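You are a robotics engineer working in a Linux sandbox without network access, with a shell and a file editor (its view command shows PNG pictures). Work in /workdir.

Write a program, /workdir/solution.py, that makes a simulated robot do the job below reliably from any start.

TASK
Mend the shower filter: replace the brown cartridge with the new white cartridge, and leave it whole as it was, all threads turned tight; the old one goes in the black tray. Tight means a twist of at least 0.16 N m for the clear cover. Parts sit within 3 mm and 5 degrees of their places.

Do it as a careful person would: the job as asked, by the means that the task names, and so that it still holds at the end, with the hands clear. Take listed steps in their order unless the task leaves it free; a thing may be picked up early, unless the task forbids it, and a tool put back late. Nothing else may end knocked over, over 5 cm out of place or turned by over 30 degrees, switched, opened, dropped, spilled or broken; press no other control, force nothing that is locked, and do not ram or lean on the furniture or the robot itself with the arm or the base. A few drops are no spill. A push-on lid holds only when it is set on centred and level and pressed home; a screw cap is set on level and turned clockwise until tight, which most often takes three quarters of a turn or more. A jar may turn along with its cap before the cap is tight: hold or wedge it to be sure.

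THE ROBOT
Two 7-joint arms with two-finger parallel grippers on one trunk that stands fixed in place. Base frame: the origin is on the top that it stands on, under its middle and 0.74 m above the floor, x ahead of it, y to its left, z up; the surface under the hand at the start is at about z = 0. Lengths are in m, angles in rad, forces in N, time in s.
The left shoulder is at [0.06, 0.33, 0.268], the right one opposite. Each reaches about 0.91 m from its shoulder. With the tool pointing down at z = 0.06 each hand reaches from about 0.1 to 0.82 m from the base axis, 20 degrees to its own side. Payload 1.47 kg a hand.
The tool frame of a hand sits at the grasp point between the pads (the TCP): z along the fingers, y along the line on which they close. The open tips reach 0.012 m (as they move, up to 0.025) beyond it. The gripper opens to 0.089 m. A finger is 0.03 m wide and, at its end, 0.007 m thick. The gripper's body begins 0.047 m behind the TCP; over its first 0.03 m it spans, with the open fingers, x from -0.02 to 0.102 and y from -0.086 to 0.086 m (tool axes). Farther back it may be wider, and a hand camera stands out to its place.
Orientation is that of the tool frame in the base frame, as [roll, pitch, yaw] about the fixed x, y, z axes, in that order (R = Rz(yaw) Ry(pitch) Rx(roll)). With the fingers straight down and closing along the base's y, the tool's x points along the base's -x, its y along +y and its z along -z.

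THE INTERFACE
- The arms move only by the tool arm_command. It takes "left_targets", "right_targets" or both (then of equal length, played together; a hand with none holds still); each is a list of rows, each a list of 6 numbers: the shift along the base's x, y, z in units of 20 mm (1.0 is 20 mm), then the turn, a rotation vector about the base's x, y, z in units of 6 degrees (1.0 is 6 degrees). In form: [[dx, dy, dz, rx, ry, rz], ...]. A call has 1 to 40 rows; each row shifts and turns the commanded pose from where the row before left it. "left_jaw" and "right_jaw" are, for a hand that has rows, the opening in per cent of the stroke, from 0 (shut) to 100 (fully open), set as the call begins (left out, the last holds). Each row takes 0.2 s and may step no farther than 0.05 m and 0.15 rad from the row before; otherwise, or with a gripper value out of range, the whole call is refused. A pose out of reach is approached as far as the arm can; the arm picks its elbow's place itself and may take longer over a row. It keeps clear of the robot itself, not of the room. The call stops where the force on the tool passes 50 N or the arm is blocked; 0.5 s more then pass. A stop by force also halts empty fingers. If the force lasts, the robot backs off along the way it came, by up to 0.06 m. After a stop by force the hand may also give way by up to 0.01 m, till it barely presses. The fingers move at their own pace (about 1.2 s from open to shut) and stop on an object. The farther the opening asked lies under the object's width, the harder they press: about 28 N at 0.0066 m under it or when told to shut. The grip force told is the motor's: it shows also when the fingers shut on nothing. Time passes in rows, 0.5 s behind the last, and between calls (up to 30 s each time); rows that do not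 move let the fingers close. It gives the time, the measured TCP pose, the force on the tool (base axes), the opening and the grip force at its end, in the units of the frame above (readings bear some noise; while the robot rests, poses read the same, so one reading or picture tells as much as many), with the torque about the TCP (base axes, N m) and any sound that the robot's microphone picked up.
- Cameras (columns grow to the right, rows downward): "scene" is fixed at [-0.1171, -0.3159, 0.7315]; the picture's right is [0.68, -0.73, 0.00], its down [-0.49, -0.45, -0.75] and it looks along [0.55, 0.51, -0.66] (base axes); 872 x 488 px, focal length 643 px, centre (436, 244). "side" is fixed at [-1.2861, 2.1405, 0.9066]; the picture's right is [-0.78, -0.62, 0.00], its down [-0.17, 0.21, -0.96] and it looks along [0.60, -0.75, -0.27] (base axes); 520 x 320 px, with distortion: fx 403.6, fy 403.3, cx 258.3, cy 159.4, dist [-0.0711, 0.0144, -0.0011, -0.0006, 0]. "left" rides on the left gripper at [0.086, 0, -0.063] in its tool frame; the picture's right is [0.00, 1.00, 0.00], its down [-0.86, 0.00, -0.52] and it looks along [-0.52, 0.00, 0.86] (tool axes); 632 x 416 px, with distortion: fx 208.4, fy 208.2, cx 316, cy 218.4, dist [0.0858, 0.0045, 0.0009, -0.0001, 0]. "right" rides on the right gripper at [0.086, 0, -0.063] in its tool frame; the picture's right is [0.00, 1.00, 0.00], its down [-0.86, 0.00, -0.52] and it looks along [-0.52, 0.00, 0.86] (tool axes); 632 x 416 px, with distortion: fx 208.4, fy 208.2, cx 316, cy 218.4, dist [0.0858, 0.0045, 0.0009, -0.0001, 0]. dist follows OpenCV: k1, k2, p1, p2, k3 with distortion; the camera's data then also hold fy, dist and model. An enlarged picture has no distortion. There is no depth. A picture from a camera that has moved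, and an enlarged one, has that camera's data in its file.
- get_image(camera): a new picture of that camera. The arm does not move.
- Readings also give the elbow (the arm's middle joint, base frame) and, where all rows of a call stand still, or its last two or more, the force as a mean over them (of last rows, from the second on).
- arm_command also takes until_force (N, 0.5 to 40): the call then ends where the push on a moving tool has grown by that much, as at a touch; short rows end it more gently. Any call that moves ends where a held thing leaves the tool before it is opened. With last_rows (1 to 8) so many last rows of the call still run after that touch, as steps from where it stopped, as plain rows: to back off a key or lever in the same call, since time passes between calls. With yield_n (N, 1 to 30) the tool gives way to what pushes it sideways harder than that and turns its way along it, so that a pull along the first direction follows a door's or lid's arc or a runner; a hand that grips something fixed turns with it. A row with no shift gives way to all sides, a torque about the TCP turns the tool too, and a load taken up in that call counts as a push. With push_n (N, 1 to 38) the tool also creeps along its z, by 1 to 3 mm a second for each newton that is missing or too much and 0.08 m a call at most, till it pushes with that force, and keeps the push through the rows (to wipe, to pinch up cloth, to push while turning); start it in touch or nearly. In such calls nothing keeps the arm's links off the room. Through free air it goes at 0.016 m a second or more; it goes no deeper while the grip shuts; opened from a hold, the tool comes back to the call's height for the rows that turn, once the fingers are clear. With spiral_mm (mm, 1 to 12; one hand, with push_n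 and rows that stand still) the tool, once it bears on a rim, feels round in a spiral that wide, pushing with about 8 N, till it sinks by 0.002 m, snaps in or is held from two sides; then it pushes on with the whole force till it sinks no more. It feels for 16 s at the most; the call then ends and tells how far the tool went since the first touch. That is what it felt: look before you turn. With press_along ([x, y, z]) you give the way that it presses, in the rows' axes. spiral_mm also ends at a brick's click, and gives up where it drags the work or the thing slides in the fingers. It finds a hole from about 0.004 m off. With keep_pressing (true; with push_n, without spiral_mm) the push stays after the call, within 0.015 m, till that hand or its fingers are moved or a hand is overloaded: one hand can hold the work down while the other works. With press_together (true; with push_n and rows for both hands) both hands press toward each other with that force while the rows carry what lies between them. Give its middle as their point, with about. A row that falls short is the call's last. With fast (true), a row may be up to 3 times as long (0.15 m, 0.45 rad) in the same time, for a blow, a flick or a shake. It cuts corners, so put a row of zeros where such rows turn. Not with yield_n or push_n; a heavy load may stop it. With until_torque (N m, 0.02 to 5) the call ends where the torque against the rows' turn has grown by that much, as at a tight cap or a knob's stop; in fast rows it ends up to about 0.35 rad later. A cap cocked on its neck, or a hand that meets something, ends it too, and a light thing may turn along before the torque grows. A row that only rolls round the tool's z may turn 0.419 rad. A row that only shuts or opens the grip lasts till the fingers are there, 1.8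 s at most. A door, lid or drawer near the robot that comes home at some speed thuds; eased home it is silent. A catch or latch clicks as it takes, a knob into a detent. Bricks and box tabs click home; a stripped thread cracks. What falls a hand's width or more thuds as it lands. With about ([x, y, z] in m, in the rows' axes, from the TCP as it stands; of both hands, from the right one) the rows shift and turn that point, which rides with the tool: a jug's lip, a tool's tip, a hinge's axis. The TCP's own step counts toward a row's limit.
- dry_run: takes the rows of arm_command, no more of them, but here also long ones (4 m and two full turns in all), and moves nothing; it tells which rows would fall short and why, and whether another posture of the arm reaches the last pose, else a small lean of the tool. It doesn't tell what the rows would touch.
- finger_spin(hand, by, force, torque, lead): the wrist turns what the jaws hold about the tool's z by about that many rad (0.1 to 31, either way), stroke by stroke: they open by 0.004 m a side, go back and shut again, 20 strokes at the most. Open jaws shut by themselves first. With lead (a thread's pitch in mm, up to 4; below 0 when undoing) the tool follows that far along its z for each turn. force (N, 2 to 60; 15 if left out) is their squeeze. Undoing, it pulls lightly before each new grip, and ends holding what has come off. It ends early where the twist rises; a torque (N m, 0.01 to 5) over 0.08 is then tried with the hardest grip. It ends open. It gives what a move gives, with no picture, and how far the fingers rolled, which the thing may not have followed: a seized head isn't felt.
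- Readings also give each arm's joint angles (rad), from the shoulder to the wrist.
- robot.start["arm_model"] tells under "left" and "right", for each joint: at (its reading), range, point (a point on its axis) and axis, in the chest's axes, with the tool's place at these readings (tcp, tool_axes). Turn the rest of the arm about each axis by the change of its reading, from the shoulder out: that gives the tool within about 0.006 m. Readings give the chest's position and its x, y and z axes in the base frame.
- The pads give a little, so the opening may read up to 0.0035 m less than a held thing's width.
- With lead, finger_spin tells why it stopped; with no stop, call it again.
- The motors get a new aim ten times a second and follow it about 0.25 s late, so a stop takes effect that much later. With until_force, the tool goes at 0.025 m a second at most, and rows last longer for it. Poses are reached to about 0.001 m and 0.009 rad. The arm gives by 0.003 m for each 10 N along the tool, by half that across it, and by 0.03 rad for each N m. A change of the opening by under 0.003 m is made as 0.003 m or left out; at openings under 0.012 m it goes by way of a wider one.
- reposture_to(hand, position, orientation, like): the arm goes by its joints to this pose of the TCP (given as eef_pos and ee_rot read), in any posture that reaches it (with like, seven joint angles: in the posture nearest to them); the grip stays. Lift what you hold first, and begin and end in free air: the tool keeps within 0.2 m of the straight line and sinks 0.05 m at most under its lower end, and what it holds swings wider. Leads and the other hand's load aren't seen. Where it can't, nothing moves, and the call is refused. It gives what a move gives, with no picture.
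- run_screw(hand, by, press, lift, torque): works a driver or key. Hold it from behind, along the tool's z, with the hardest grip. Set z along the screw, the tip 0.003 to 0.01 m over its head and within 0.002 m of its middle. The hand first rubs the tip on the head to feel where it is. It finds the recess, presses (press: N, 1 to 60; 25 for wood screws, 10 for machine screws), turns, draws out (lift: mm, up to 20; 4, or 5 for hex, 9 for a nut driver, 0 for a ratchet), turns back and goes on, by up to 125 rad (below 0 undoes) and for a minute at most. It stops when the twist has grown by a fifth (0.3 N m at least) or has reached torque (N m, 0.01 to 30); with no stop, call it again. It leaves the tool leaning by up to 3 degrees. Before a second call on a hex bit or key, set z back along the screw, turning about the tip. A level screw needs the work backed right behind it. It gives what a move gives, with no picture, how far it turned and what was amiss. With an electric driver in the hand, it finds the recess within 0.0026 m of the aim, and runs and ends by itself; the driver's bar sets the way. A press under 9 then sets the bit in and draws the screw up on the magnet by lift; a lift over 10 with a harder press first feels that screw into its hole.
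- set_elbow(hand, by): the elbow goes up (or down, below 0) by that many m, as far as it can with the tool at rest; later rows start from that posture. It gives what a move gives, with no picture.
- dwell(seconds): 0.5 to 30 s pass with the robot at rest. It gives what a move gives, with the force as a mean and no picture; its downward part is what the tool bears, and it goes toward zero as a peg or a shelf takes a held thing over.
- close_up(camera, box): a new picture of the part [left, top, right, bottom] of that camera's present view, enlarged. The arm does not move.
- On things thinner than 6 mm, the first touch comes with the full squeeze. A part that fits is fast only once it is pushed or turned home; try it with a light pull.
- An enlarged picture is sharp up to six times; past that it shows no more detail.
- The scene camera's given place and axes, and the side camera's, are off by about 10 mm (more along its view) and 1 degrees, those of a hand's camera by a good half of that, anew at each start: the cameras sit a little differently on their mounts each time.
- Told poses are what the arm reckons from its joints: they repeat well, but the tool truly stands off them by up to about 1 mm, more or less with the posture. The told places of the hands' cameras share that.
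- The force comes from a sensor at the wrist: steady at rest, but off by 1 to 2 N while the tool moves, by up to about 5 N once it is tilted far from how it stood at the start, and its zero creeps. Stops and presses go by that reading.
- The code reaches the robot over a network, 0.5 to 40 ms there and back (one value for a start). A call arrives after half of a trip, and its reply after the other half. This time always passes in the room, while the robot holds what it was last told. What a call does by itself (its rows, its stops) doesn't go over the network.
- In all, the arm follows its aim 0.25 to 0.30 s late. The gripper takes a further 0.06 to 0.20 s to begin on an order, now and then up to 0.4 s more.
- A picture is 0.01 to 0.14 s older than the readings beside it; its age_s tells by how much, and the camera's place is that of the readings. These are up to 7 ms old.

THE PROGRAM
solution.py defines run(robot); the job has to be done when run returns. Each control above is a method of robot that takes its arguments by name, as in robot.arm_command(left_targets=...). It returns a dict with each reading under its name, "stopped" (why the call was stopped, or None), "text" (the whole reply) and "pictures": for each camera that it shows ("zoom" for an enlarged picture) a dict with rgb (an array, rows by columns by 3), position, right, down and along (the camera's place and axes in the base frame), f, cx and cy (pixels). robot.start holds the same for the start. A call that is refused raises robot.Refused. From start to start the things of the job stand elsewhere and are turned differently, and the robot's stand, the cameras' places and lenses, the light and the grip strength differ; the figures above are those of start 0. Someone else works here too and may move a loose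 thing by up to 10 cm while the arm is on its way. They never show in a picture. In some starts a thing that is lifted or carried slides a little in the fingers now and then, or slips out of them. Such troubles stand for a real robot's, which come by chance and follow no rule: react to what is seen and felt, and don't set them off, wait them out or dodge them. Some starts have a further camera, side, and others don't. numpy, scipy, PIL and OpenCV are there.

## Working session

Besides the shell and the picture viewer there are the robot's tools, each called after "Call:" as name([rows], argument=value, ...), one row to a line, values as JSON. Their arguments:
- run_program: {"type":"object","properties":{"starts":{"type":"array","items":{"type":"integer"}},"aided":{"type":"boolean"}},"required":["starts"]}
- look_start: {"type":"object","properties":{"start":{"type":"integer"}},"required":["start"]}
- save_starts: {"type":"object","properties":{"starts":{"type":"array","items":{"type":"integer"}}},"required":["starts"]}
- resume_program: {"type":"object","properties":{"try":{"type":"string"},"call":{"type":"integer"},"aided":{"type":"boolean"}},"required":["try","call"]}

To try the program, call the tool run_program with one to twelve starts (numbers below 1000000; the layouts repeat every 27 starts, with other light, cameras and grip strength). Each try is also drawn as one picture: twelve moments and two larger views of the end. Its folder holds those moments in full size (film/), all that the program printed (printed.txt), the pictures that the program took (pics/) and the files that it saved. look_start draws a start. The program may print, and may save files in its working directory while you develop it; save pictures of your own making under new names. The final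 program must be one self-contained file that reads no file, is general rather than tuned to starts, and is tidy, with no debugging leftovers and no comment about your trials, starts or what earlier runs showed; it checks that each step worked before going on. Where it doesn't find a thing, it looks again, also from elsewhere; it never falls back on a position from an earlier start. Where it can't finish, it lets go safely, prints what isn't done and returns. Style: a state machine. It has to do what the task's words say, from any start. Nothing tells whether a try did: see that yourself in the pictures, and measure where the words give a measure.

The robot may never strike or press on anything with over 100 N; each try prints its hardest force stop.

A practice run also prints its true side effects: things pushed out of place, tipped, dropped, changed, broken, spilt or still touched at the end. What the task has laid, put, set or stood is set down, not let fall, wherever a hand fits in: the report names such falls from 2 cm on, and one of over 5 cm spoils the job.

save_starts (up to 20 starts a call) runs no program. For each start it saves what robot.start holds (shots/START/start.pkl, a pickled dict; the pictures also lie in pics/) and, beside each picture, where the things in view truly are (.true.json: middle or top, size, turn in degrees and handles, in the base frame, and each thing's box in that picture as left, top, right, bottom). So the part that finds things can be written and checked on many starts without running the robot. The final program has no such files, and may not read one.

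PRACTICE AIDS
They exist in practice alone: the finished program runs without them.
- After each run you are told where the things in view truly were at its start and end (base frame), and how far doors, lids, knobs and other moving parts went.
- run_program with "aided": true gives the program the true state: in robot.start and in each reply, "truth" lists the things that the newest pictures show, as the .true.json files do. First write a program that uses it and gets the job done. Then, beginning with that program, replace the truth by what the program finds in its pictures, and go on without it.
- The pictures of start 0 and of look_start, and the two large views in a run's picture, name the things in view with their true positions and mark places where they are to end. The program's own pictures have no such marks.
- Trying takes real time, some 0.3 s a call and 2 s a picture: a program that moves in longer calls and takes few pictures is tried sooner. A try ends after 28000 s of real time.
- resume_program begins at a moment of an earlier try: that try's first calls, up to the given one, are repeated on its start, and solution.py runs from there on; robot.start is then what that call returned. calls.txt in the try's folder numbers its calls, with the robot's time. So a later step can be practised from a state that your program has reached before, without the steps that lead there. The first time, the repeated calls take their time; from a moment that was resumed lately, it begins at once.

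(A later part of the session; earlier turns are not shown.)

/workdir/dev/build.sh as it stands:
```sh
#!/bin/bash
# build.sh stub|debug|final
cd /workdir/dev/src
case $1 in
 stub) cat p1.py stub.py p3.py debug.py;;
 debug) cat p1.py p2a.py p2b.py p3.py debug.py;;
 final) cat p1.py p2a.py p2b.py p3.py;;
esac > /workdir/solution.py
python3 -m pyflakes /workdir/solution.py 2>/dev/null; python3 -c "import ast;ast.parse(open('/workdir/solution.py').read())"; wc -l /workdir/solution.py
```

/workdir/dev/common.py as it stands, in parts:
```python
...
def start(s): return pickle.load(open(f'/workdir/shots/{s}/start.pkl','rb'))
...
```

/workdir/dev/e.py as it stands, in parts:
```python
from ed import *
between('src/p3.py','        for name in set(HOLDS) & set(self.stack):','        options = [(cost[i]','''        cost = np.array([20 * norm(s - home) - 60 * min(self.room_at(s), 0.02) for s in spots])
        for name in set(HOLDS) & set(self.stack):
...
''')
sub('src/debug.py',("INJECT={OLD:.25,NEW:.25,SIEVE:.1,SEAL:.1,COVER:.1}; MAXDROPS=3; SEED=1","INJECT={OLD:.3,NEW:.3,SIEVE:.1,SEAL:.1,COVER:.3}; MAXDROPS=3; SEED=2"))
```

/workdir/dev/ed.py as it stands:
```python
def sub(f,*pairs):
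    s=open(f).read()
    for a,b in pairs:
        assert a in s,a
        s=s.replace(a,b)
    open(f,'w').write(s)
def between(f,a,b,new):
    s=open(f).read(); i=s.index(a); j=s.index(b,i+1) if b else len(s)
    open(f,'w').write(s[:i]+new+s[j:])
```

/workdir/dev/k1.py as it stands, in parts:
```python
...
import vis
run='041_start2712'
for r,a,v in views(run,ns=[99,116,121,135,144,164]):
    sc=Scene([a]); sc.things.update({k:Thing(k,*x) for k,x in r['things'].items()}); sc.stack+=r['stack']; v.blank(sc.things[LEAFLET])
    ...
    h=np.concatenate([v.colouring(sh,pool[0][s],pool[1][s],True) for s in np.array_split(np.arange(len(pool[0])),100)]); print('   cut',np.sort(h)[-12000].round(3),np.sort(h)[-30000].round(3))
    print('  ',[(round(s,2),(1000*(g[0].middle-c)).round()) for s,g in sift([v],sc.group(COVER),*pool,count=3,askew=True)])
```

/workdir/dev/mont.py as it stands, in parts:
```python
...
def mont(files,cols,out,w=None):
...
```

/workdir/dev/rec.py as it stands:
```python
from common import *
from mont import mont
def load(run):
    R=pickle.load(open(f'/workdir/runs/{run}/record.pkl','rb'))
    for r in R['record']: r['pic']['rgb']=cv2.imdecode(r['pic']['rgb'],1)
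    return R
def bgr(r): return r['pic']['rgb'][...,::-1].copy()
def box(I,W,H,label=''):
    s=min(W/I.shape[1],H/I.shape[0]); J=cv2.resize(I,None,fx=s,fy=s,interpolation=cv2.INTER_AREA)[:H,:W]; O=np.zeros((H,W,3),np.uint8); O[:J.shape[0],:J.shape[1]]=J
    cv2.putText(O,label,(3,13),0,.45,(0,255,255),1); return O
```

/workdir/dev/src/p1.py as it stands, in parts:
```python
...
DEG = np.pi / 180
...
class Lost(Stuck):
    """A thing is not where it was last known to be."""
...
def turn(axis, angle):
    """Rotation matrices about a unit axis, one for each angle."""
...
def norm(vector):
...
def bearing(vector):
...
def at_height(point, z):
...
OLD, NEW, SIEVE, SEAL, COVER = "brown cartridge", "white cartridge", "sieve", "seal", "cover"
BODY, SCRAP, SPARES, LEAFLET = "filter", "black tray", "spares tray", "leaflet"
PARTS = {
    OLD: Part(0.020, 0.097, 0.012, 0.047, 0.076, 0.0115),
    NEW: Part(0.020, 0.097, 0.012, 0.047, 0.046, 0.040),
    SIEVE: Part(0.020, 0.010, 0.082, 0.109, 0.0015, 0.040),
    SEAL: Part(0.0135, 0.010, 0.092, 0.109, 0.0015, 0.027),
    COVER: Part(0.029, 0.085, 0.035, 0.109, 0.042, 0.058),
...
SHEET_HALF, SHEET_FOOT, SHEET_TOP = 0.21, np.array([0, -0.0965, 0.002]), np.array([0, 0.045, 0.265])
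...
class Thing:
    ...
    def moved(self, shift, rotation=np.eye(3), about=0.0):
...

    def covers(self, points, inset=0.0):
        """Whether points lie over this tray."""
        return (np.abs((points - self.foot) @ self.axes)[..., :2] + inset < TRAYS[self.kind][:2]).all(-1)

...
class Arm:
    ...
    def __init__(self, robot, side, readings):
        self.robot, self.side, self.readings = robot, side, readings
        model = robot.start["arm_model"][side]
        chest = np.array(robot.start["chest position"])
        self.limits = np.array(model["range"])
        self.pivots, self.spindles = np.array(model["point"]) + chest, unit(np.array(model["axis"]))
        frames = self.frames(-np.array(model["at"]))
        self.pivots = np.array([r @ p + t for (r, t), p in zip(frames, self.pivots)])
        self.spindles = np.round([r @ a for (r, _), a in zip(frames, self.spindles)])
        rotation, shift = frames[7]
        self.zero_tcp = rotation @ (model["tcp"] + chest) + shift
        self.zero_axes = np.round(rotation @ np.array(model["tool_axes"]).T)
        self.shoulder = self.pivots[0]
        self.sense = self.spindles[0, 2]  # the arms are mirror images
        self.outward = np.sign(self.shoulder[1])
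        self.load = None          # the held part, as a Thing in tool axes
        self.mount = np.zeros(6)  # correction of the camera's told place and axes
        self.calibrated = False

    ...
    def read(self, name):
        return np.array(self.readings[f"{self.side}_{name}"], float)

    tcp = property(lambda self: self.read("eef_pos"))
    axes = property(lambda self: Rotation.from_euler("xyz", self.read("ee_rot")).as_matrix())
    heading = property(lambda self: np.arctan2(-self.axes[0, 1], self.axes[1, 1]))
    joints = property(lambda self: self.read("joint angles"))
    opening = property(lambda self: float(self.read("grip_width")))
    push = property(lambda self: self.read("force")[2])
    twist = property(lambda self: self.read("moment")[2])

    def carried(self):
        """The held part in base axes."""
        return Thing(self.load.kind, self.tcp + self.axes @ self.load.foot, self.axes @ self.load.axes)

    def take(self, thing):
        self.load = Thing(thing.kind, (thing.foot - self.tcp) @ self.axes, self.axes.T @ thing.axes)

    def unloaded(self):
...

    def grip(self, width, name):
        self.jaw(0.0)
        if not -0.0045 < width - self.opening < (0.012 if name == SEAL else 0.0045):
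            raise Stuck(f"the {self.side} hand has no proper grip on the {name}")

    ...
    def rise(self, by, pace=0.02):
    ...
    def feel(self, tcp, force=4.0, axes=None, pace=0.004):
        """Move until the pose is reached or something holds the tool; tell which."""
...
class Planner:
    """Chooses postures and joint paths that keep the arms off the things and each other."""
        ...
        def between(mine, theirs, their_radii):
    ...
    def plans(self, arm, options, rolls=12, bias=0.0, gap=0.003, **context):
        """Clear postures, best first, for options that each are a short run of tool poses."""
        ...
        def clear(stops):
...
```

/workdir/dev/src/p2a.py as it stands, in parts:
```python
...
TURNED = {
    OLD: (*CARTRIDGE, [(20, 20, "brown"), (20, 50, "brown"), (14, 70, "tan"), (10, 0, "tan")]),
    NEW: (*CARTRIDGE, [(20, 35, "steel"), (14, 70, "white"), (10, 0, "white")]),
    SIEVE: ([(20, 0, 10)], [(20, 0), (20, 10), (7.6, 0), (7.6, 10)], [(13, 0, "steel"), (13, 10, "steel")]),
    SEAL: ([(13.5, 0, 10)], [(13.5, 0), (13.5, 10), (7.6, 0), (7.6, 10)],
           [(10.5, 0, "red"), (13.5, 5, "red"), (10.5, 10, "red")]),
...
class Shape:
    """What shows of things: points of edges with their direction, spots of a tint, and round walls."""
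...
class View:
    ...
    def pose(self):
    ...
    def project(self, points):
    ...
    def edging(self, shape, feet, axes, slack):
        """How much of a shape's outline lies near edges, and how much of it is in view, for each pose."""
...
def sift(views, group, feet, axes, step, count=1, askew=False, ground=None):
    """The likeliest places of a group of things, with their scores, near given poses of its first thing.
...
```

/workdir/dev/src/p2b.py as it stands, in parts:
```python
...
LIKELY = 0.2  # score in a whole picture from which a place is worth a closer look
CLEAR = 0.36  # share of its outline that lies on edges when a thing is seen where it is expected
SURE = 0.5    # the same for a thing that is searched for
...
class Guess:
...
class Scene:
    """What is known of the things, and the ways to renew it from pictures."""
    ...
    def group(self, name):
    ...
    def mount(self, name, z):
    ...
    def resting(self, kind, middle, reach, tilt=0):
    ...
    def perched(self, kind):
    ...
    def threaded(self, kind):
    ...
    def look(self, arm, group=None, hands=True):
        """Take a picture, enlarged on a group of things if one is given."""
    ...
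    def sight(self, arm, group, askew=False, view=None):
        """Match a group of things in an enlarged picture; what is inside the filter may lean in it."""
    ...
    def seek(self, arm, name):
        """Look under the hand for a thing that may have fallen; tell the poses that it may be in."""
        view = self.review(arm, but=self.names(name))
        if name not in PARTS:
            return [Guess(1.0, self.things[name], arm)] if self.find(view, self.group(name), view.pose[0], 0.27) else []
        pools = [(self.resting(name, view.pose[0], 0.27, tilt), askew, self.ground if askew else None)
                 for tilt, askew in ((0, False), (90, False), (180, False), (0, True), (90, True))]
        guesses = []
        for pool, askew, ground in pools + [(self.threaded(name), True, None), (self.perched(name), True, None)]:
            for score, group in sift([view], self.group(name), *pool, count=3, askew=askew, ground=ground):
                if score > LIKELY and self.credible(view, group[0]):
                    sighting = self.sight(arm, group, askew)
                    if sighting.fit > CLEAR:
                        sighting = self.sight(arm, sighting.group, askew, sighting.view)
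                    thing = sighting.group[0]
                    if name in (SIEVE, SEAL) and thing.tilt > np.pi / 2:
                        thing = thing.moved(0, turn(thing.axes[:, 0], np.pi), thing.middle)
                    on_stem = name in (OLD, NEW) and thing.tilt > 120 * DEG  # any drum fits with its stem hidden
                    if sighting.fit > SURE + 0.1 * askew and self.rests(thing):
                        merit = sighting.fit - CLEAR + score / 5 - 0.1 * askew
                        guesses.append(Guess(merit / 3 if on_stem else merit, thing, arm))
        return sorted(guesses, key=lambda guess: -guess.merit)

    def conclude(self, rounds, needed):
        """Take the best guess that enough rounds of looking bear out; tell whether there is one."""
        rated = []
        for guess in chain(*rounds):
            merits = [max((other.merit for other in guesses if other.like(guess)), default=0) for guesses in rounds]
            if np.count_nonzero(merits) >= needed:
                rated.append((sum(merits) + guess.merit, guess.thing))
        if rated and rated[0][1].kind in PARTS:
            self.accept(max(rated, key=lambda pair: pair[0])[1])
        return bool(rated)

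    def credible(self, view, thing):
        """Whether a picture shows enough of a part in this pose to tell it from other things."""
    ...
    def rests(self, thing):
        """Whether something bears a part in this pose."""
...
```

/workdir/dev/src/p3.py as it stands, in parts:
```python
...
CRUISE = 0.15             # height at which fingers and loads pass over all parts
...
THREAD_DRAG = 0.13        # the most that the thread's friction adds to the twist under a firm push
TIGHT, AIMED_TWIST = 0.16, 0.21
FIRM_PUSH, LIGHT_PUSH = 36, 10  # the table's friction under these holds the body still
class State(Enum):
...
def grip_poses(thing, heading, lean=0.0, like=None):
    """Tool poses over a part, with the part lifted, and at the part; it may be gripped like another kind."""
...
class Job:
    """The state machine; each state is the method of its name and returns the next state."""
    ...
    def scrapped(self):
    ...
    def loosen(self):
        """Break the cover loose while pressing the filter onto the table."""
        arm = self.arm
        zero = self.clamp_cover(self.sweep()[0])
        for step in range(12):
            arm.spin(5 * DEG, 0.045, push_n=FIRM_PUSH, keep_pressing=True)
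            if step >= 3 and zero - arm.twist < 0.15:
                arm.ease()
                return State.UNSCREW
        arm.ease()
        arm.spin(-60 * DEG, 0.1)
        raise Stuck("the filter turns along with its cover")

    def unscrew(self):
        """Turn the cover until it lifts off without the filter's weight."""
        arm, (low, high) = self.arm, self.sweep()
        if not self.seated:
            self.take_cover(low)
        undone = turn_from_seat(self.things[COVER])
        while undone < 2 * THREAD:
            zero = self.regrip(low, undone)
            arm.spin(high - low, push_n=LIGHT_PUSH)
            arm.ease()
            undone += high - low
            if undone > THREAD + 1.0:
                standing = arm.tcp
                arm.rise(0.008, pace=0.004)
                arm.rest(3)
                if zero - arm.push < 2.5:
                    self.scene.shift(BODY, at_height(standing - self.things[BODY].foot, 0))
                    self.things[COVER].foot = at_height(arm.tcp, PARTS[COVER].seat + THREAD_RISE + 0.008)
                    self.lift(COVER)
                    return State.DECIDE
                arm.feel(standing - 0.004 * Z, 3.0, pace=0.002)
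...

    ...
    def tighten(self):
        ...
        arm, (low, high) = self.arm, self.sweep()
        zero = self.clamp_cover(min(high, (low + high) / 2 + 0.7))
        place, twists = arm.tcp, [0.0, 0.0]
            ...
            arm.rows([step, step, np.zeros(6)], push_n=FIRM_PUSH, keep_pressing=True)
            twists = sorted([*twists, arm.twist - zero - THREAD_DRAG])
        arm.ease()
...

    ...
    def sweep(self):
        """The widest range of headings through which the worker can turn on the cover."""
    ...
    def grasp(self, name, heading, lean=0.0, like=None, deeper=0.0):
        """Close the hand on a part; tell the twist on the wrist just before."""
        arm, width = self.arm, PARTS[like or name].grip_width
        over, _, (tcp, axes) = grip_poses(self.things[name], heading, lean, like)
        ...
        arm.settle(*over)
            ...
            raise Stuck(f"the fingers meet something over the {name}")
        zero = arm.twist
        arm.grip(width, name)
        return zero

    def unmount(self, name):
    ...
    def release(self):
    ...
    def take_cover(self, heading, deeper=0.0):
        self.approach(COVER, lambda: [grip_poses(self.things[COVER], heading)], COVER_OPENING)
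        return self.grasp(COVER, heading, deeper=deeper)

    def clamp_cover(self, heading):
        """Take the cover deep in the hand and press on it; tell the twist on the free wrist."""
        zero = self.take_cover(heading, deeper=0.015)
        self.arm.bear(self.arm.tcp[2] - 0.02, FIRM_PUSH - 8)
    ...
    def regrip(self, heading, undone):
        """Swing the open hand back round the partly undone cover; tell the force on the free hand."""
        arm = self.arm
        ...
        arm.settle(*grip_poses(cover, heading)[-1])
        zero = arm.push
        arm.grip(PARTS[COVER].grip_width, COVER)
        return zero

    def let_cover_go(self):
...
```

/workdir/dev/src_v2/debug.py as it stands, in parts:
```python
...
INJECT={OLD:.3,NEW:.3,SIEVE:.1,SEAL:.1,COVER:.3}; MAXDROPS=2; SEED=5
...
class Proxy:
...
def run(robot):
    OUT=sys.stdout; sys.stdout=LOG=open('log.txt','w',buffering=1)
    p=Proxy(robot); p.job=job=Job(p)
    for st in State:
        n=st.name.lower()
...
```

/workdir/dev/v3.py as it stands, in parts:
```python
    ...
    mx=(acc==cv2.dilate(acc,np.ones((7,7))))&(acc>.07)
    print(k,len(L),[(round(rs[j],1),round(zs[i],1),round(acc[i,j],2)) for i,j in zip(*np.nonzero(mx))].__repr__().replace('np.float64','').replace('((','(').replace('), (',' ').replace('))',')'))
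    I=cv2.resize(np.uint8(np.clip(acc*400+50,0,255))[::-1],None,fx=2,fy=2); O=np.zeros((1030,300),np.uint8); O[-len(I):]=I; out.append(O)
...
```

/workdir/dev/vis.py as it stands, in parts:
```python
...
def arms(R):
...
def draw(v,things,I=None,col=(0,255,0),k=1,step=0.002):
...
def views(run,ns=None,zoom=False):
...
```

```bash
cd /workdir/dev; python3 - <<'E'
from ed import *
sub('src/p1.py',
('''        self.load = None          # the held part, as a Thing in tool axes
''','''        self.load = None          # the held part, as a Thing in tool axes
        self.tare = np.zeros(2)   # push and twist on the wrist just before the last grip
'''),
('''    twist = property(lambda self: self.read("moment")[2])
''','''    weight = property(lambda self: self.tare[0] - self.push)
    twist = property(lambda self: self.read("moment")[2] - self.tare[1])
'''),
('''    def grip(self, width, name):
''','''    def grip(self, width, name):
        self.tare = self.push, self.read("moment")[2]
'''))
sub('src/p3.py',
('''        zero = self.clamp_cover(self.sweep()[0])''','''        self.clamp_cover(self.sweep()[0])'''),
('zero - arm.twist < 0.15','-arm.twist < 0.15'),
('zero = self.regrip(low, undone)','self.regrip(low, undone)'),
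('if zero - arm.push < 2.5:','if arm.weight < HEAVY:'),
('zero = self.clamp_cover(min(','self.clamp_cover(min('),
('arm.twist - zero - THREAD_DRAG','arm.twist - THREAD_DRAG'),
('''        zero = arm.twist
        arm.grip(width, name)
        return zero
''','''        arm.grip(width, name)
'''),
('''        """Close the hand on a part; tell the twist on the wrist just before."""
''',''),
('        return self.grasp(COVER, heading, deeper=deeper)','        self.grasp(COVER, heading, deeper=deeper)'),
('''        """Take the cover deep in the hand and press on it; tell the twist on the free wrist."""
        zero = self.take_cover''','''        """Take the cover deep in the hand and press on it."""
        self.take_cover'''),
('''keep_pressing=True)
        return zero
''','''keep_pressing=True)
'''),
('''; tell the force on the free hand."""''','''."""'''),
('''        zero = arm.push
        arm.grip(PARTS[COVER].grip_width, COVER)
        return zero
''','''        arm.grip(PARTS[COVER].grip_width, COVER)
'''),
('''TIGHT, AIMED_TWIST''','''HEAVY = 2.5               # more than any part weighs, and less than the filter's body
TIGHT, AIMED_TWIST'''),
('''        arm = self.arm
        arm.take(self.things.pop(name))
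        if name in self.stack:
            self.unmount(name)
            arm.rise(PARTS[name].mouth + 0.005 - arm.carried().foot[2], pace=0.004)
        arm.rise(CRUISE - arm.carried().bottom, pace=0.015)
''','''        arm, start, mounted = self.arm, self.arm.tcp, name in self.stack
        arm.take(self.things.pop(name))
        if mounted:
            self.unmount(name)
            arm.rise(PARTS[name].mouth + 0.005 - arm.carried().foot[2], pace=0.004)
        arm.rise(CRUISE - arm.carried().bottom, pace=0.015)
        if not mounted and arm.weight > HEAVY:
            arm.feel(start)
            self.release()
            raise Lost(self.things[name], "brings the filter along")
'''))
E
./build.sh debug; python3 - <<'E'
import re
s=open('/workdir/dev/k1.py').read().replace("count=3,askew=True)","count=3,askew=True,ground=sc.ground)").replace("(1000*(g[0].middle-c)).round())","(1000*(g[0].middle-c)).round(),round(g[0].tilt/DEG))").replace("[99,116,121,135,144,164]","[99,121,144]")
open('/workdir/dev/k1.py','w').write(s)
E
time python3 k1.py | sed 's/np.float64//g; s/array//g' | grep "^   \["
```

```text
1982 /workdir/solution.py
   [((0.52), ([-6.,  4.,  0.]), 80), ((0.51), ([-25.,  -0.,   2.]), 102), ((0.5), ([11., 12.,  3.]), 93)]
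   [((0.68), ([-1., -0., -0.]), 81), ((0.53), ([-5.,  3.,  7.]), 92), ((0.49), ([ 4.,  5., -1.]), 88)]
   [((0.7), ([-1., -1.,  2.]), 78), ((0.6), ([-4.,  2.,  1.]), 79), ((0.54), ([-7.,  5.,  6.]), 92)]
real	0m14.018s
user	0m13.565s
sys	0m0.475s
```

```bash
cd /workdir/dev; cat > k2.py <<'E'
from vis import *
ims=[]
for run in ('041_start2712','041_start2718'):
  last=0
  for r,a,v in views(run,zoom=True):
    if 'seek' not in r['who'] or r['part']!=COVER or not r['truth'][COVER] or r['truth'][COVER]['tilt']<60 or r['n']<last+12: continue
    c=np.array(r['truth'][COVER]['centre'])
    if norm(v.project(c)-v.size/2)>40: continue
    last=r['n']
    sc=Scene([a]); sc.things.update({k:Thing(k,*x) for k,x in r['things'].items()})
    axes=turn(Z,np.arange(0,360,1.5)*DEG)@turn(Y,r['truth'][COVER]['tilt']*DEG); feet=c-axes[:,:,2]*0.0425
    sh=Shape([Thing(COVER,np.zeros(3))],0.008)
    e,share=v.edging(sh,feet,axes,0.001); i=np.argmax(e)
    t=Thing(COVER,feet[i],axes[i]); out=[]
    for t in (t,t.moved(0,turn(t.axes[:,1],np.pi),t.middle)):
        s=sc.sight(a,[t],True,v); s=sc.sight(a,s.group,True,v); g=s.group[0]
        out.append('fit %.2f head %.0f tilt %.0f e%s'%(s.fit,bearing(g.axes[:,2])/DEG,g.tilt/DEG,(1000*(g.middle-c)).round()))
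        if len(ims)<2 or (run[-1]=='8' and len(ims)<4): ims.append(box(draw(v,[g]),640,480))
    print(run,r['n'],*out,sep=' | ')
mont(ims,2,'m.png')
E
python3 k2.py | head -20
```

```text
041_start2712 | 102 | fit 0.64 head 42 tilt 99 e[ 1. -0. -1.] | fit 0.42 head -137 tilt 82 e[ 0. -0.  2.]
041_start2712 | 123 | fit 0.57 head 42 tilt 99 e[ 1.  0. -1.] | fit 0.42 head -139 tilt 77 e[-1. -1.  0.]
041_start2712 | 157 | fit 0.68 head 42 tilt 98 e[-0.  0. -2.] | fit 0.44 head -137 tilt 81 e[-0. -0. -1.]
041_start2712 | 216 | fit 0.61 head 41 tilt 98 e[-4. -2. -4.] | fit 0.48 head -138 tilt 81 e[-13.   5. -11.]
041_start2712 | 304 | fit 0.76 head 43 tilt 99 e[1. 0. 0.] | fit 0.46 head -138 tilt 81 e[6. 2. 7.]
041_start2712 | 316 | fit 0.70 head 42 tilt 99 e[ 1.  0. -0.] | fit 0.47 head -138 tilt 82 e[ 0. -0.  2.]
041_start2712 | 333 | fit 0.58 head 42 tilt 98 e[ 1.  0. -1.] | fit 0.42 head -139 tilt 77 e[-1. -1. -0.]
041_start2712 | 348 | fit 0.66 head 43 tilt 99 e[-0.  0. -1.] | fit 0.41 head -137 tilt 81 e[ 2. -1.  3.]
041_start2718 | 491 | fit 0.60 head 93 tilt 90 e[ 1.  0. -2.] | fit 0.47 head -87 tilt 89 e[ 3.  1. -7.]
041_start2718 | 514 | fit 0.64 head 93 tilt 90 e[-2.  1. -3.] | fit 0.44 head -86 tilt 88 e[-0. -1.  0.]
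041_start2718 | 529 | fit 0.63 head 93 tilt 90 e[-0.  1. -1.] | fit 0.43 head -88 tilt 87 e[ 1. -4. -6.]
041_start2718 | 541 | fit 0.60 head 93 tilt 90 e[-0.  1. -1.] | fit 0.44 head -87 tilt 90 e[-1.  1.  2.]
```

View /workdir/dev/m.png

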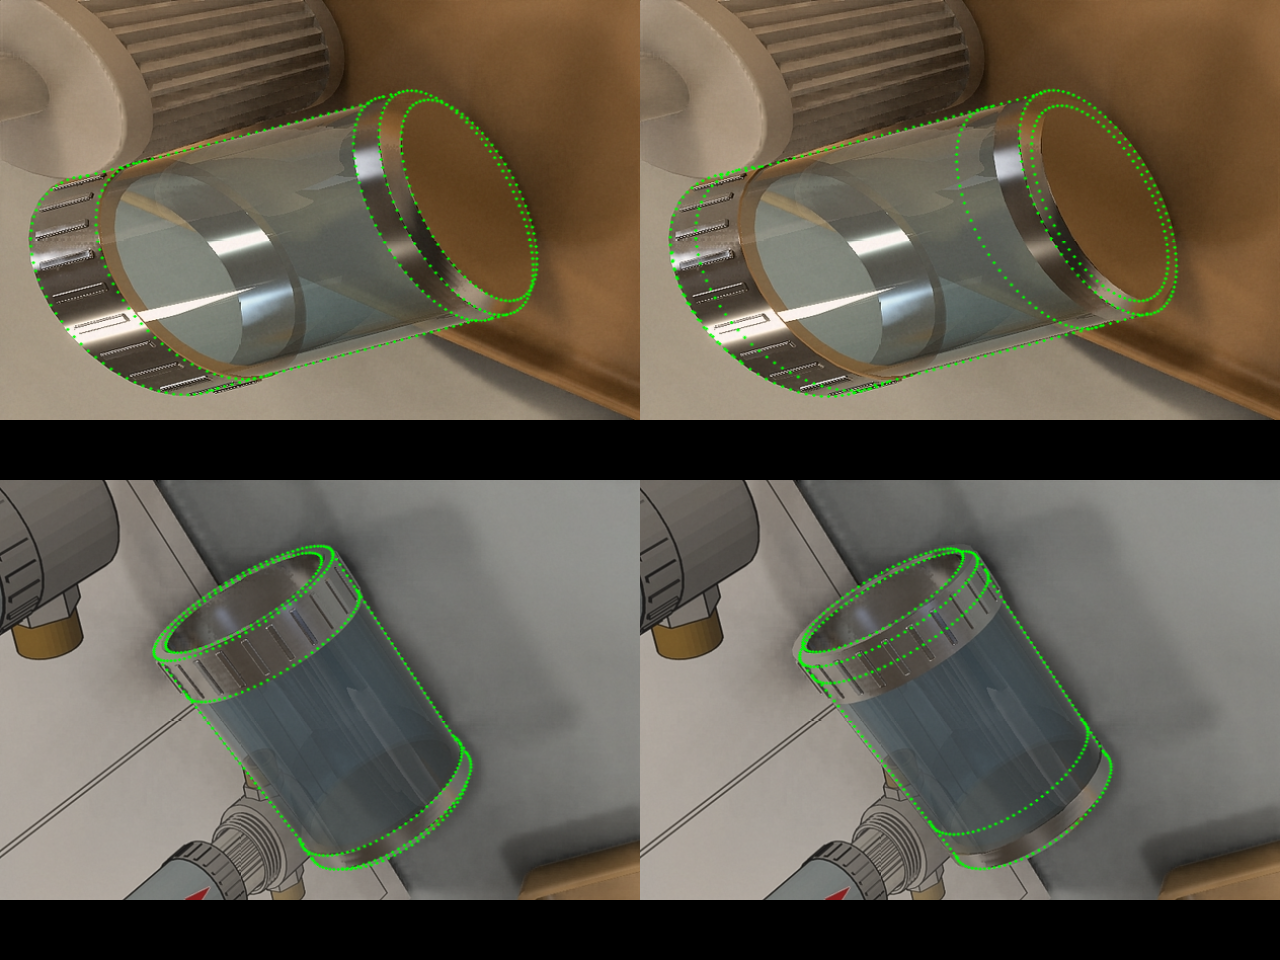

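```bash
cd /workdir/dev; python3 - <<'E'
from ed import *
sub('src/p1.py',
('''    def covers(self, points, inset''','''    def flipped(self):
        return self.moved(0, turn(self.axes[:, 0], np.pi), self.middle)

    def covers(self, points, inset'''))
between('src/p2b.py','        pools = [(self.resting(name, view.pose[0], 0.27, tilt)','    def conclude(','''        pools = [(self.resting(name, view.pose[0], 0.27, tilt), False, None) for tilt in (0, 90, 180)]
        pools += [(poses, True, self.ground) for poses, _, _ in pools[:2]]
        pools += [(self.threaded(name), True, None), (self.perched(name), True, None)]
        guesses = []
        for poses, askew, ground in pools:
            for score, (thing,) in sift([view], self.group(name), *poses, count=3, askew=askew, ground=ground):
                if score > LIKELY and self.credible(view, thing):
                    thing, fit = self.examine(arm, thing, askew)
                    fit -= 0.05 if ground else 0.1 * askew  # the freer a pose, the better it fits by chance
                    on_stem = name in (OLD, NEW) and thing.tilt > 120 * DEG  # any drum fits with its stem hidden
                    if fit > SURE and self.rests(thing):
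                        guesses.append(Guess((fit - CLEAR + score / 5) / (3 if on_stem else 1), thing, arm))
        return sorted(guesses, key=lambda guess: -guess.merit)

    def examine(self, arm, thing, askew):
        """Match a part whose pose is only guessed in an enlarged picture; tell its pose and its fit."""
        view, starts = self.look(arm, [thing]), [thing, thing.flipped()] if thing.kind == COVER else [thing]
        best = max((self.sight(arm, [start], askew, view) for start in starts), key=lambda sighting: sighting.fit)
        if best.fit > CLEAR:
            best = self.sight(arm, best.group, askew, view)
        thing = best.group[0]
        return thing.flipped() if thing.kind in (SIEVE, SEAL) and thing.tilt > np.pi / 2 else thing, best.fit

''')
E
grep -n "Lost(" src/p*.py | cut -c1-140
```

```text
src/p1.py:33:class Lost(Stuck):
src/p1.py:354:            raise Lost(lost, "slipped from the fingers")
src/p2b.py:185:            raise Lost(first, "is not at its place")
src/p3.py:317:            raise Lost(self.things[name], "is not under the fingers")
src/p3.py:638:            raise Lost(self.things[name], "brings the filter along")
src/p3.py:679:            raise Lost(thing, "is not on the filter")
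```

```bash
cd /workdir/dev; cat src/exp.py; cat exp.py | head -30; for s in 2713 2718 2712 2711; do echo == $s; tac ../runs/041_start$s/log.txt | awk '{print} /INJECTED/{exit}' | tac | grep -m1 "seek/review/look get_image"; done; head -3 ../runs/041_start2713/calls.txt; sed -n 260,265p ../runs/041_start2713/calls.txt | cut -c1-100
```

```text
import pickle
np.set_printoptions(precision=4, suppress=True, linewidth=220)
NAMES={BODY:'shower filter body',OLD:'brown cartridge',NEW:'white cartridge',SIEVE:'steel sieve',SEAL:'red seal',COVER:'clear cover',SCRAP:'black tray',SPARES:'spares tray',LEAFLET:'shower filter leaflet'}
class R:
    def __init__(s,robot,start): s._r=robot; s.start=start; s.Refused=robot.Refused
    def __getattr__(s,n): return getattr(s._r,n)
def setup(robot):
    import glob
    here=np.array(robot.start['left_eef_pos']+robot.start['right_eef_pos']) if isinstance(robot.start['left_eef_pos'],list) else np.r_[robot.start['left_eef_pos'],robot.start['right_eef_pos']]
    D=pickle.load(open('/workdir/dev/exp_state.pkl','rb'))
    d=min(D.values(),key=lambda d:norm(d['here']-here))
    job=Job(R(robot,{**d['start'],**robot.start}))
    job.things.update({k:Thing(k,*v) for k,v in d['things'].items()}); job.stack+=d['stack']
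    job.arm=job.worker=next(a for a in job.arms if a.side==d['side']); job.arm.mount=d['mount']; job.arm.calibrated=True; job.part=COVER
    return job
np.set_printoptions(precision=2,suppress=True)
def run(robot):
    arm=Arm(robot,'left',dict(robot.start)); p0=arm.tcp
    def show(t):
        F,M=arm.read('force'),arm.read('moment'); Mf=M+np.cross(Z*arm.tcp[2],F)
        print(t,np.round(1000*(arm.tcp-p0),1),np.round(1000*arm.axes[:2,2]),'h%.0f'%(arm.heading/DEG),F,M,'cop',np.round(1000*np.cross(Z,Mf)[:2]/max(F[2],1)))
    arm.bear(arm.tcp[2]-.02,30); arm.rest(3,push_n=38,keep_pressing=True); o=[]
    for sign,n in((-1,32),(1,16)):
      for i in range(n):
        step=np.r_[at_height(p0-arm.tcp,0),sign*0.07*Z]/2
        arm.rows([step,step],push_n=38,keep_pressing=True); o.append('%d'%round(100*arm.twist))
        if 'crack' in arm.readings['text']: o.append('CRACK')
      arm.call('get_image',camera='left'); print(*o,[(t['name'][:6],t['yaw']) for t in arm.readings['truth'] if t['name'] in('shower filter body','clear cover') and 'yaw' in t]); o=[]
    arm.ease(); show('ease'); arm.jaw(.08); arm.rise(.1)
== 2713
  #263 search/seek/review/look get_image
== 2718
  #487 search/seek/review/look get_image
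== 2712
  #99 search/seek/review/look get_image
== 2711
  #262 search/seek/review/look get_image
1 1.6 s arm_command
2 2.8 s arm_command
3 8.9 s reposture_to
260 410.4 s arm_command
261 411.4 s reposture_to
262 413.2 s arm_command
263 413.2 s get_image
264 413.8 s close_up
265 413.9 s close_up
```

```bash
cd /workdir/dev; cat > rs.py <<'E'
# rs.py RUN:CALL ...  store the job's state at these get_image calls
import pickle,sys,os,numpy as np
D=pickle.load(open('resume.pkl','rb')) if os.path.exists('resume.pkl') else {}
for a in sys.argv[1:]:
    run,n=a.split(':'); R=pickle.load(open(f'/workdir/runs/{run}/record.pkl','rb')); rs=[r for r in R['record'] if r['n']<=int(n)]; r=rs[-1]
    D[a]=dict(here=np.r_[r['readings']['left_eef_pos'],r['readings']['right_eef_pos']],start=R['start'],things=r['things'],stack=r['stack'],side=r['side'],part=r['part'],mounts={x['side']:x['mount'] for x in rs})
pickle.dump(D,open('resume.pkl','wb'))
E
python3 rs.py 041_start2713:263 041_start2718:487 041_start2712:99 041_start2711:262 041_start2708:469; python3 - <<'E'
from ed import *
sub('src/debug.py',('''    p=Proxy(robot); p.job=job=Job(p)
''','''    p=Proxy(robot); d=None
    if robot.start['clock']>0:
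        here=np.r_[robot.start['left_eef_pos'],robot.start['right_eef_pos']]; INJECT.clear()
        d=min(pickle.load(open('/workdir/dev/resume.pkl','rb')).values(),key=lambda d:norm(d['here']-here)); p.start={**d['start'],**robot.start}
    p.job=job=Job(p)
    if d:
        job.things.update({k:Thing(k,*v) for k,v in d['things'].items()}); job.stack+=d['stack']; job.part=job.lost=d['part']; job.survey=lambda:State.DECIDE
        job.arm=job.worker=next(a for a in job.arms if a.side==d['side']); job.discarded=job.scrapped()
        for a in job.arms: a.mount=d['mounts'][a.side]; a.calibrated=a.mount.any()
'''))
E
./build.sh debug
```

```text
1998 /workdir/solution.py
```

Call:
resume_program(try="041_start2713", call=263, aided=true)

```text
start 2713: the program crashed; ended at 413 s after 0 calls; force stops 0; side effects: filter old was dropped, not set down; picture: runs/042_start2713/film.png
truly, at the start (base frame, m): shower filter body middle [0.396, 0.09, 0.024], turned -64.0 degrees; white cartridge middle [0.3, 0.225, 0.054], turned -90.0 degrees; steel sieve middle [0.396, 0.09, 0.087], turned -64.0 degrees; red seal middle [0.396, 0.09, 0.097], turned -64.0 degrees; clear cover middle [0.396, 0.09, 0.078], turned -64.0 degrees; brown cartridge middle [0.396, 0.09, 0.061], turned -64.0 degrees; black tray top [0.309, -0.078, 0.005], turned -109.0 degrees; toy boat middle [0.25, 0.6, 0.018], turned -20.0 degrees; black tray middle [0.309, -0.078, 0.011], turned -109.0 degrees; yellow t-shirt middle [0.12, 0.784, 0.028], its own corners (two of the hem, then the upper outer ends) [[0.057, 0.802, 0.002], [0.086, 0.715, 0.002], [0.116, 0.688, 0.001], [0.076, 0.866, 0.001]], the middle of its top edge [0.22, 0.763, 0.002], 20% lying open; shower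 filter leaflet middle [0.589, 0.076, 0.133], turned -90.0 degrees; folding card middle [0.587, 0.84, 0.132], turned -90.0 degrees
truly, at the end (base frame, m): shower filter body middle [0.402, 0.084, 0.024], turned -34.0 degrees; white cartridge middle [0.3, 0.225, 0.054], turned -90.0 degrees; steel sieve middle [0.423, -0.156, 0.005], turned -23.0 degrees; red seal middle [0.223, 0.064, 0.005], turned -113.0 degrees; clear cover middle [0.163, 0.165, 0.043], turned -139.0 degrees; brown cartridge middle [0.474, 0.087, 0.02], turned -166.0 degrees; black tray top [0.309, -0.078, 0.005], turned -109.0 degrees; black tray middle [0.309, -0.078, 0.011], turned -109.0 degrees; shower filter leaflet middle [0.59, 0.076, 0.133], turned -90.0 degrees; spares tray middle [0.33, 0.27, 0.008], turned -90.0 degrees
Traceback (most recent call last):
  File "solution.py", line 1959, in run
    p=Proxy(robot); d=None
  File "solution.py", line 1922, in __init__
    def __init__(s,robot): s._r=robot; s.start=robot.start; s.Refused=robot.Refused; s.n=0; s.job=None; s.drops=[]; s.rng=np.random.default_rng(int(robot.start['pictures']['scene']['rgb'][::50,::50].sum()) if SEED is None else SEED+int(1e4*abs(robot.start['pictures']['scene']['position'][0]))); s.see(robot.start)
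                                                                                                                                                                                                                                                    ~~~~~~~~~~~~~~~~~~~~~~~^^^^^^^^^
KeyError: 'scene'
```

Call:
resume_program(try="041_start2718", call=487, aided=true)

```text
start 2718: the program crashed; ended at 632 s after 0 calls; force stops 0; side effects: filter old was dropped, not set down; picture: runs/043_start2718/film.png
truly, at the start (base frame, m): shower filter body middle [0.288, 0.112, 0.024], turned -66.0 degrees; white cartridge middle [0.302, 0.333, 0.054], turned -91.0 degrees; steel sieve middle [0.288, 0.112, 0.087], turned -66.0 degrees; red seal middle [0.288, 0.112, 0.097], turned -66.0 degrees; clear cover middle [0.288, 0.112, 0.078], turned -66.0 degrees; brown cartridge middle [0.288, 0.112, 0.061], turned -66.0 degrees; black tray top [0.331, -0.066, 0.005], turned -72.0 degrees; shower filter leaflet middle [0.576, 0.057, 0.133], turned -91.0 degrees; spares tray middle [0.332, 0.378, 0.008], turned -91.0 degrees; black tray middle [0.331, -0.066, 0.011], turned -72.0 degrees
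truly, at the end (base frame, m): shower filter body middle [0.303, 0.041, 0.028], turned -13.0 degrees; white cartridge middle [0.239, 0.113, 0.02], turned 40.0 degrees; steel sieve middle [0.197, 0.068, 0.005], turned -172.0 degrees; red seal middle [0.057, 0.015, 0.013], turned 15.0 degrees; clear cover middle [0.338, 0.117, 0.029], turned 138.0 degrees; brown cartridge middle [0.24, -0.012, 0.02], turned -70.0 degrees; black tray top [0.331, -0.069, 0.005], turned -70.0 degrees; black tray middle [0.331, -0.069, 0.011], turned -70.0 degrees; shower filter leaflet middle [0.576, 0.057, 0.133], turned -91.0 degrees; spares tray middle [0.332, 0.378, 0.008], turned -91.0 degrees
Traceback (most recent call last):
  File "solution.py", line 1959, in run
    p=Proxy(robot); d=None
  File "solution.py", line 1922, in __init__
    def __init__(s,robot): s._r=robot; s.start=robot.start; s.Refused=robot.Refused; s.n=0; s.job=None; s.drops=[]; s.rng=np.random.default_rng(int(robot.start['pictures']['scene']['rgb'][::50,::50].sum()) if SEED is None else SEED+int(1e4*abs(robot.start['pictures']['scene']['position'][0]))); s.see(robot.start)
                                                                                                                                                                                                                                                    ~~~~~~~~~~~~~~~~~~~~~~~^^^^^^^^^
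KeyError: 'scene'
```

```bash
cd /workdir/dev; python3 - <<'E'
from ed import *
sub('src/debug.py',("int(robot.start['pictures']['scene']['rgb'][::50,::50].sum()) if SEED is None else SEED+int(1e4*abs(robot.start['pictures']['scene']['position'][0]))","SEED+int(1e5*abs(sum(robot.start['left_eef_pos'])))"))
E
./build.sh debug
```

```text
1998 /workdir/solution.py
```

Call:
resume_program(try="041_start2713", call=263, aided=true)

```text
start 2713: the program ran to its end; ended at 542 s after 106 calls; force stops 0; side effects: filter old was dropped, not set down; picture: runs/044_start2713/film.png
truly, at the start (base frame, m): shower filter body middle [0.396, 0.09, 0.024], turned -64.0 degrees; white cartridge middle [0.3, 0.225, 0.054], turned -90.0 degrees; steel sieve middle [0.396, 0.09, 0.087], turned -64.0 degrees; red seal middle [0.396, 0.09, 0.097], turned -64.0 degrees; clear cover middle [0.396, 0.09, 0.078], turned -64.0 degrees; brown cartridge middle [0.396, 0.09, 0.061], turned -64.0 degrees; black tray top [0.309, -0.078, 0.005], turned -109.0 degrees; toy boat middle [0.25, 0.6, 0.018], turned -20.0 degrees; black tray middle [0.309, -0.078, 0.011], turned -109.0 degrees; yellow t-shirt middle [0.12, 0.784, 0.028], its own corners (two of the hem, then the upper outer ends) [[0.057, 0.802, 0.002], [0.086, 0.715, 0.002], [0.116, 0.688, 0.001], [0.076, 0.866, 0.001]], the middle of its top edge [0.22, 0.763, 0.002], 20% lying open; shower filter leaflet middle [0.589, 0.076, 0.133], turned -90.0 degrees; folding card middle [0.587, 0.84, 0.132], turned -90.0 degrees
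truly, at the end (base frame, m): shower filter body middle [0.397, 0.083, 0.024], turned -42.0 degrees; white cartridge middle [0.3, 0.225, 0.054], turned -90.0 degrees; steel sieve middle [0.423, -0.156, 0.005], turned -23.0 degrees; red seal middle [0.223, 0.064, 0.005], turned -113.0 degrees; clear cover middle [0.163, 0.165, 0.043], turned -139.0 degrees; brown cartridge middle [0.471, 0.082, 0.02], turned -175.0 degrees; black tray top [0.309, -0.078, 0.005], turned -109.0 degrees; toy boat middle [0.25, 0.6, 0.018], turned -20.0 degrees; spares tray middle [0.33, 0.27, 0.008], turned -90.0 degrees
pick: the left arm has no clear way
pick: the left arm has no clear way
pick: the left arm has no clear way
pick: the left arm has no clear way
pick: the left arm has no clear way
pick: the left arm has no clear way
Not done: the white cartridge is not fitted; the sieve is not fitted; the seal is not fitted; the cover is not fitted; the brown cartridge is not in the black tray; the cover is not tightened.
SUMMARY calls 106 pictures 67 setbacks {('PICK', 'brown cartridge'): 6} cpu 35
```

Call:
resume_program(try="041_start2712", call=99, aided=true)

```text
start 2712: the program ran to its end; ended at 816 s after 456 calls; force stops 0; side effects: none; picture: runs/045_start2712/film.png
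truly, at the start (base frame, m): shower filter body middle [0.413, 0.141, 0.024], turned -94.0 degrees; white cartridge middle [0.29, 0.309, 0.054], turned -89.0 degrees; steel sieve middle [0.413, 0.141, 0.087], turned -94.0 degrees; red seal middle [0.413, 0.141, 0.097], turned -94.0 degrees; clear cover middle [0.413, 0.141, 0.078], turned -94.0 degrees; brown cartridge middle [0.413, 0.141, 0.061], turned -94.0 degrees; black tray top [0.346, -0.064, 0.005], turned -63.0 degrees; black tray middle [0.346, -0.064, 0.011], turned -63.0 degrees; shower filter leaflet middle [0.583, 0.084, 0.133], turned -86.0 degrees; spares tray middle [0.319, 0.355, 0.008], turned -89.0 degrees
truly, at the end (base frame, m): shower filter body middle [0.424, 0.134, 0.024], turned -135.0 degrees; white cartridge middle [0.424, 0.134, 0.061], turned 14.0 degrees; steel sieve middle [0.423, 0.134, 0.087], turned -114.0 degrees; red seal middle [0.424, 0.134, 0.097], turned 173.0 degrees; clear cover middle [0.424, 0.134, 0.078], turned -109.0 degrees; brown cartridge middle [0.346, -0.064, 0.054], turned -112.0 degrees; black tray top [0.346, -0.064, 0.005], turned -63.0 degrees; spares tray middle [0.319, 0.354, 0.008], turned -89.0 degrees; toy boat middle [0.25, 0.7, 0.018], turned -20.0 degrees
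pick: the left hand has no proper grip on the sieve
Done: the cartridge is replaced and the cover tightened with at least 0.19 N m.
SUMMARY calls 456 pictures 148 setbacks {('PICK', 'sieve'): 1} cpu 105
```

```bash
cd /workdir; awk '/STATE draw/{f=1} f' runs/044_start2713/log.txt | grep -v -E "close_up|get_image" | sed 's/  */ /g; s/ q \[[^]]*\]//; s/\[ /[/g' | cut -c1-190 | head -42
```

```text
STATE draw brown cartridge left cpu 32
 #62 draw/approach/travel/swing l t 455.3 [0.4791 0.1021 0.1753] F [-0.3 -0.5 0.4] Mz 0.02 w 0.0888 0.1 
 #63 approach/spread/jaw/rest l t 457.5 [0.4793 0.1025 0.1752] F [0. -0.5 0.3] Mz 0.02 w 0.0118 0.0 
 V sight fit 0.79 brown e[0.3 -0.3 -1. ] tilt 90/90 
 #66 draw/feel/glide l t 464.1 [0.4796 0.1019 0.0643] F [0.1 -0.5 0.4] Mz 0.01 w 0.0118 0.1 {'stopped': 'row 30 ): the force on the tool changed'}
 #67 draw/feel/glide l t 465.1 [0.4797 0.1018 0.0643] F [0. -0.4 0.6] Mz 0.02 w 0.0118 0.1 {'stopped': 'row 2 (: the force on the tool changed '}
 #68 draw/glide l t 468.6 [0.4381 0.0914 0.0647] F [0.1 -0.5 4.2] Mz 0.04 w 0.0118 0.1 
 #69 draw/back_off/ease/glide l t 469.4 [0.4374 0.0915 0.0648] F [-0.1 -0.4 0.6] Mz 0.01 w 0.0118 0.0 
 #70 draw/back_off/rise/glide l t 472.3 [0.4373 0.0915 0.1751] F [0.1 -0.3 0.2] Mz 0.01 w 0.0118 0.1 
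STATE pick brown cartridge left cpu 32
pick: the left arm has no clear way
STATE draw brown cartridge left cpu 32
 #71 draw/approach/travel/swing l t 473.6 [0.4581 0.0978 0.1755] F [-0.2 -0.5 0.2] Mz 0.01 w 0.0118 0.0 
 T shower filter body [0.397, 0.083, 0.024] -42.0 0
 T brown cartridge [0.454, 0.083, 0.02] -164.0 90
 V sight fit 0.75 brown e[0.4 -1.2 -0.7] tilt 90/90 
 #74 draw/feel/glide l t 480.2 [0.4583 0.0981 0.0645] F [-0.1 -0.1 0.4] Mz 0.01 w 0.0118 0.1 {'stopped': 'row 30 ): the force on the tool changed'}
 #75 draw/feel/glide l t 481.1 [0.4583 0.0969 0.0644] F [-1.3 -0.3 4.9] Mz -0.02 w 0.0118 0.0 {'stopped': 'row 2 (: the force on the tool changed '}
 #76 draw/feel/glide l t 482.1 [0.4582 0.0971 0.0644] F [0. -0.6 0.5] Mz 0.02 w 0.0118 0.3 {'stopped': 'row 2 (: the force on the tool changed '}
 #77 draw/glide l t 483.6 [0.4701 0.0999 0.0648] F [-0.1 0.4 3.9] Mz -0.01 w 0.0115 0.0 
 #78 draw/back_off/rise/glide l t 486.6 [0.4698 0.1007 0.1734] F [-0.1 -0.5 0.1] Mz 0.01 w 0.0118 0.1 
STATE pick brown cartridge left cpu 32
pick: the left arm has no clear way
STATE draw brown cartridge left cpu 33
 #79 draw/approach/travel/swing l t 487.8 [0.457 0.0973 0.1757] F [0. -0.4 0. ] Mz 0.01 w 0.0118 0.0 
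 T brown cartridge [0.469, 0.086, 0.02] -164.0 90
 V sight fit 0.77 brown e[0.8 -0.9 -0.8] tilt 90/90 
 #82 draw/settle/glide l t 488.7 [0.4665 0.0978 0.1743] F [-0.1 -0.5 0.2] Mz 0.01 w 0.0118 0.1 
 #83 draw/feel/glide l t 495.3 [0.466 0.0985 0.0643] F [-0.5 -0.2 1.2] Mz 0.01 w 0.0118 0.2 {'stopped': 'row 30 ): the force on the tool changed'}
 #84 draw/feel/glide l t 496.3 [0.4669 0.098 0.0643] F [0. -0.8 0.8] Mz 0.01 w 0.0118 0.0 {'stopped': 'row 2 (: the force on the tool changed '}
 #85 draw/feel/glide l t 497.2 [0.4668 0.0983 0.0643] F [0.1 -0.3 0.3] Mz 0.01 w 0.0118 0.1 {'stopped': 'row 2 (: the force on the tool changed '}
 #86 draw/glide l t 499.8 [0.4932 0.1049 0.0647] F [0. -1. 2.9] Mz 0.01 w 0.0118 0.0 
 #87 draw/back_off/rise/glide l t 502.7 [0.4931 0.1053 0.1746] F [0.1 -0.5 0.5] Mz 0.01 w 0.0118 0.0 
STATE pick brown cartridge left cpu 33
pick: the left arm has no clear way
STATE draw brown cartridge left cpu 34
 #88 draw/approach/travel/swing l t 504.1 [0.4796 0.1021 0.1754] F [0. -0.4 0. ] Mz 0.01 w 0.0118 0.1 
 T brown cartridge [0.479, 0.087, 0.02] -172.0 90
 V sight fit 0.80 brown e[0.1 -0.9 -0.5] tilt 90/90 
 #91 draw/settle/glide l t 505.1 [0.4779 0.0995 0.1753] F [0.1 -0.2 0.1] Mz 0.01 w 0.0118 0.0 
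 #92 draw/feel/glide l t 511.7 [0.4783 0.099 0.0643] F [-0.1 -0.4 0.1] Mz 0.01 w 0.0118 0.0 {'stopped': 'row 30 ): the force on the tool changed'}
 #93 draw/feel/glide l t 512.7 [0.4781 0.0991 0.0643] F [-0.1 -0.5 0.5] Mz 0.01 w 0.0118 0.0 {'stopped': 'row 2 (: the force on the tool changed '}
```

```bash
cd /workdir/dev; cat > k3.py <<'E'
from vis import *
import vis
exec(compile(open('src/p3.py').read(),'p3','exec'),vis.__dict__)
from vis import *
S=pickle.load(open('surveys.pkl','rb')); rng=np.random.default_rng(0); kind=sys.argv[1]
from collections import defaultdict
res=defaultdict(list)
for run in list(S)[::2]:
    start,recs,tr=S[run]; A,rd=arms({'start':start}); rd.update(recs[0]['readings'])
    T={k:Thing(k,at_height(np.array(t['centre']),0),turn(Z,t['yaw']*DEG)) for k,t in tr.items()}
    arm=min(A.values(),key=lambda a:norm(T[NEW].foot-a.shoulder)); P=Planner(list(A.values()),T); L=T[LEAFLET]
    R=PARTS[kind].radius; yaw=rng.normal(0,12*DEG)+np.pi*rng.integers(2)
    ax=L.axes@turn(Z,yaw)@turn(Y,np.pi/2); mid=L.foot+L.axes@(rng.uniform(-.18,.18),SHEET_FOOT[1]-0.6*R-0.035*abs(np.sin(yaw)),R)
    for away in (0,0.02,0.04):
        t=Thing(kind,mid-ax[:,2]*PARTS[kind].height/2-away*L.axes[:,1],ax); T[kind]=t
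        for like in ((OLD,NEW) if kind==OLD else (kind,)):
          for extra in (0.022,0.012):
            for cant in (0,15):
                opts=[]
                for by,lean,c in product((0,np.pi),range(-55,30,10),{-cant,cant}):
                    ps=vis.grip_poses(t,bearing(ax[:,2])+by,lean*DEG,like); r=turn(ax[:,2],c*DEG)
                    opts.append([(r@(p-t.middle)+t.middle,r@a) for p,a in ps])
                pl=P.plans(arm,opts,rolls=16,opening=PARTS[like].grip_width+extra,touching=list(TURNED),other_q=np.zeros(7))
                res[away,like[:5],extra,cant].append(bool(pl))
for k,v in res.items(): print(kind[:5],k,sum(v),len(v))
E
(python3 k3.py "brown cartridge" > f1.txt & python3 k3.py cover > f2.txt; wait); paste <(head -12 f1.txt) <(tail -12 f1.txt) f2.txt
```

```text
brown (0, 'brown', 0.022, 0) 2 25	brown (0.02, 'white', 0.022, 0) 3 25	cover (0, 'cover', 0.022, 0) 0 25
brown (0, 'brown', 0.022, 15) 3 25	brown (0.02, 'white', 0.022, 15) 23 25	cover (0, 'cover', 0.022, 15) 0 25
brown (0, 'brown', 0.012, 0) 2 25	brown (0.02, 'white', 0.012, 0) 5 25	cover (0, 'cover', 0.012, 0) 0 25
brown (0, 'brown', 0.012, 15) 3 25	brown (0.02, 'white', 0.012, 15) 25 25	cover (0, 'cover', 0.012, 15) 1 25
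brown (0, 'white', 0.022, 0) 0 25	brown (0.04, 'brown', 0.022, 0) 25 25	cover (0.02, 'cover', 0.022, 0) 5 25
brown (0, 'white', 0.022, 15) 0 25	brown (0.04, 'brown', 0.022, 15) 25 25	cover (0.02, 'cover', 0.022, 15) 25 25
brown (0, 'white', 0.012, 0) 0 25	brown (0.04, 'brown', 0.012, 0) 23 25	cover (0.02, 'cover', 0.012, 0) 15 25
brown (0, 'white', 0.012, 15) 0 25	brown (0.04, 'brown', 0.012, 15) 24 25	cover (0.02, 'cover', 0.012, 15) 25 25
brown (0.02, 'brown', 0.022, 0) 23 25	brown (0.04, 'white', 0.022, 0) 25 25	cover (0.04, 'cover', 0.022, 0) 25 25
brown (0.02, 'brown', 0.022, 15) 23 25	brown (0.04, 'white', 0.022, 15) 23 25	cover (0.04, 'cover', 0.022, 15) 24 25
brown (0.02, 'brown', 0.012, 0) 22 25	brown (0.04, 'white', 0.012, 0) 25 25	cover (0.04, 'cover', 0.012, 0) 25 25
brown (0.02, 'brown', 0.012, 15) 22 25	brown (0.04, 'white', 0.012, 15) 24 25	cover (0.04, 'cover', 0.012, 15) 23 25
```

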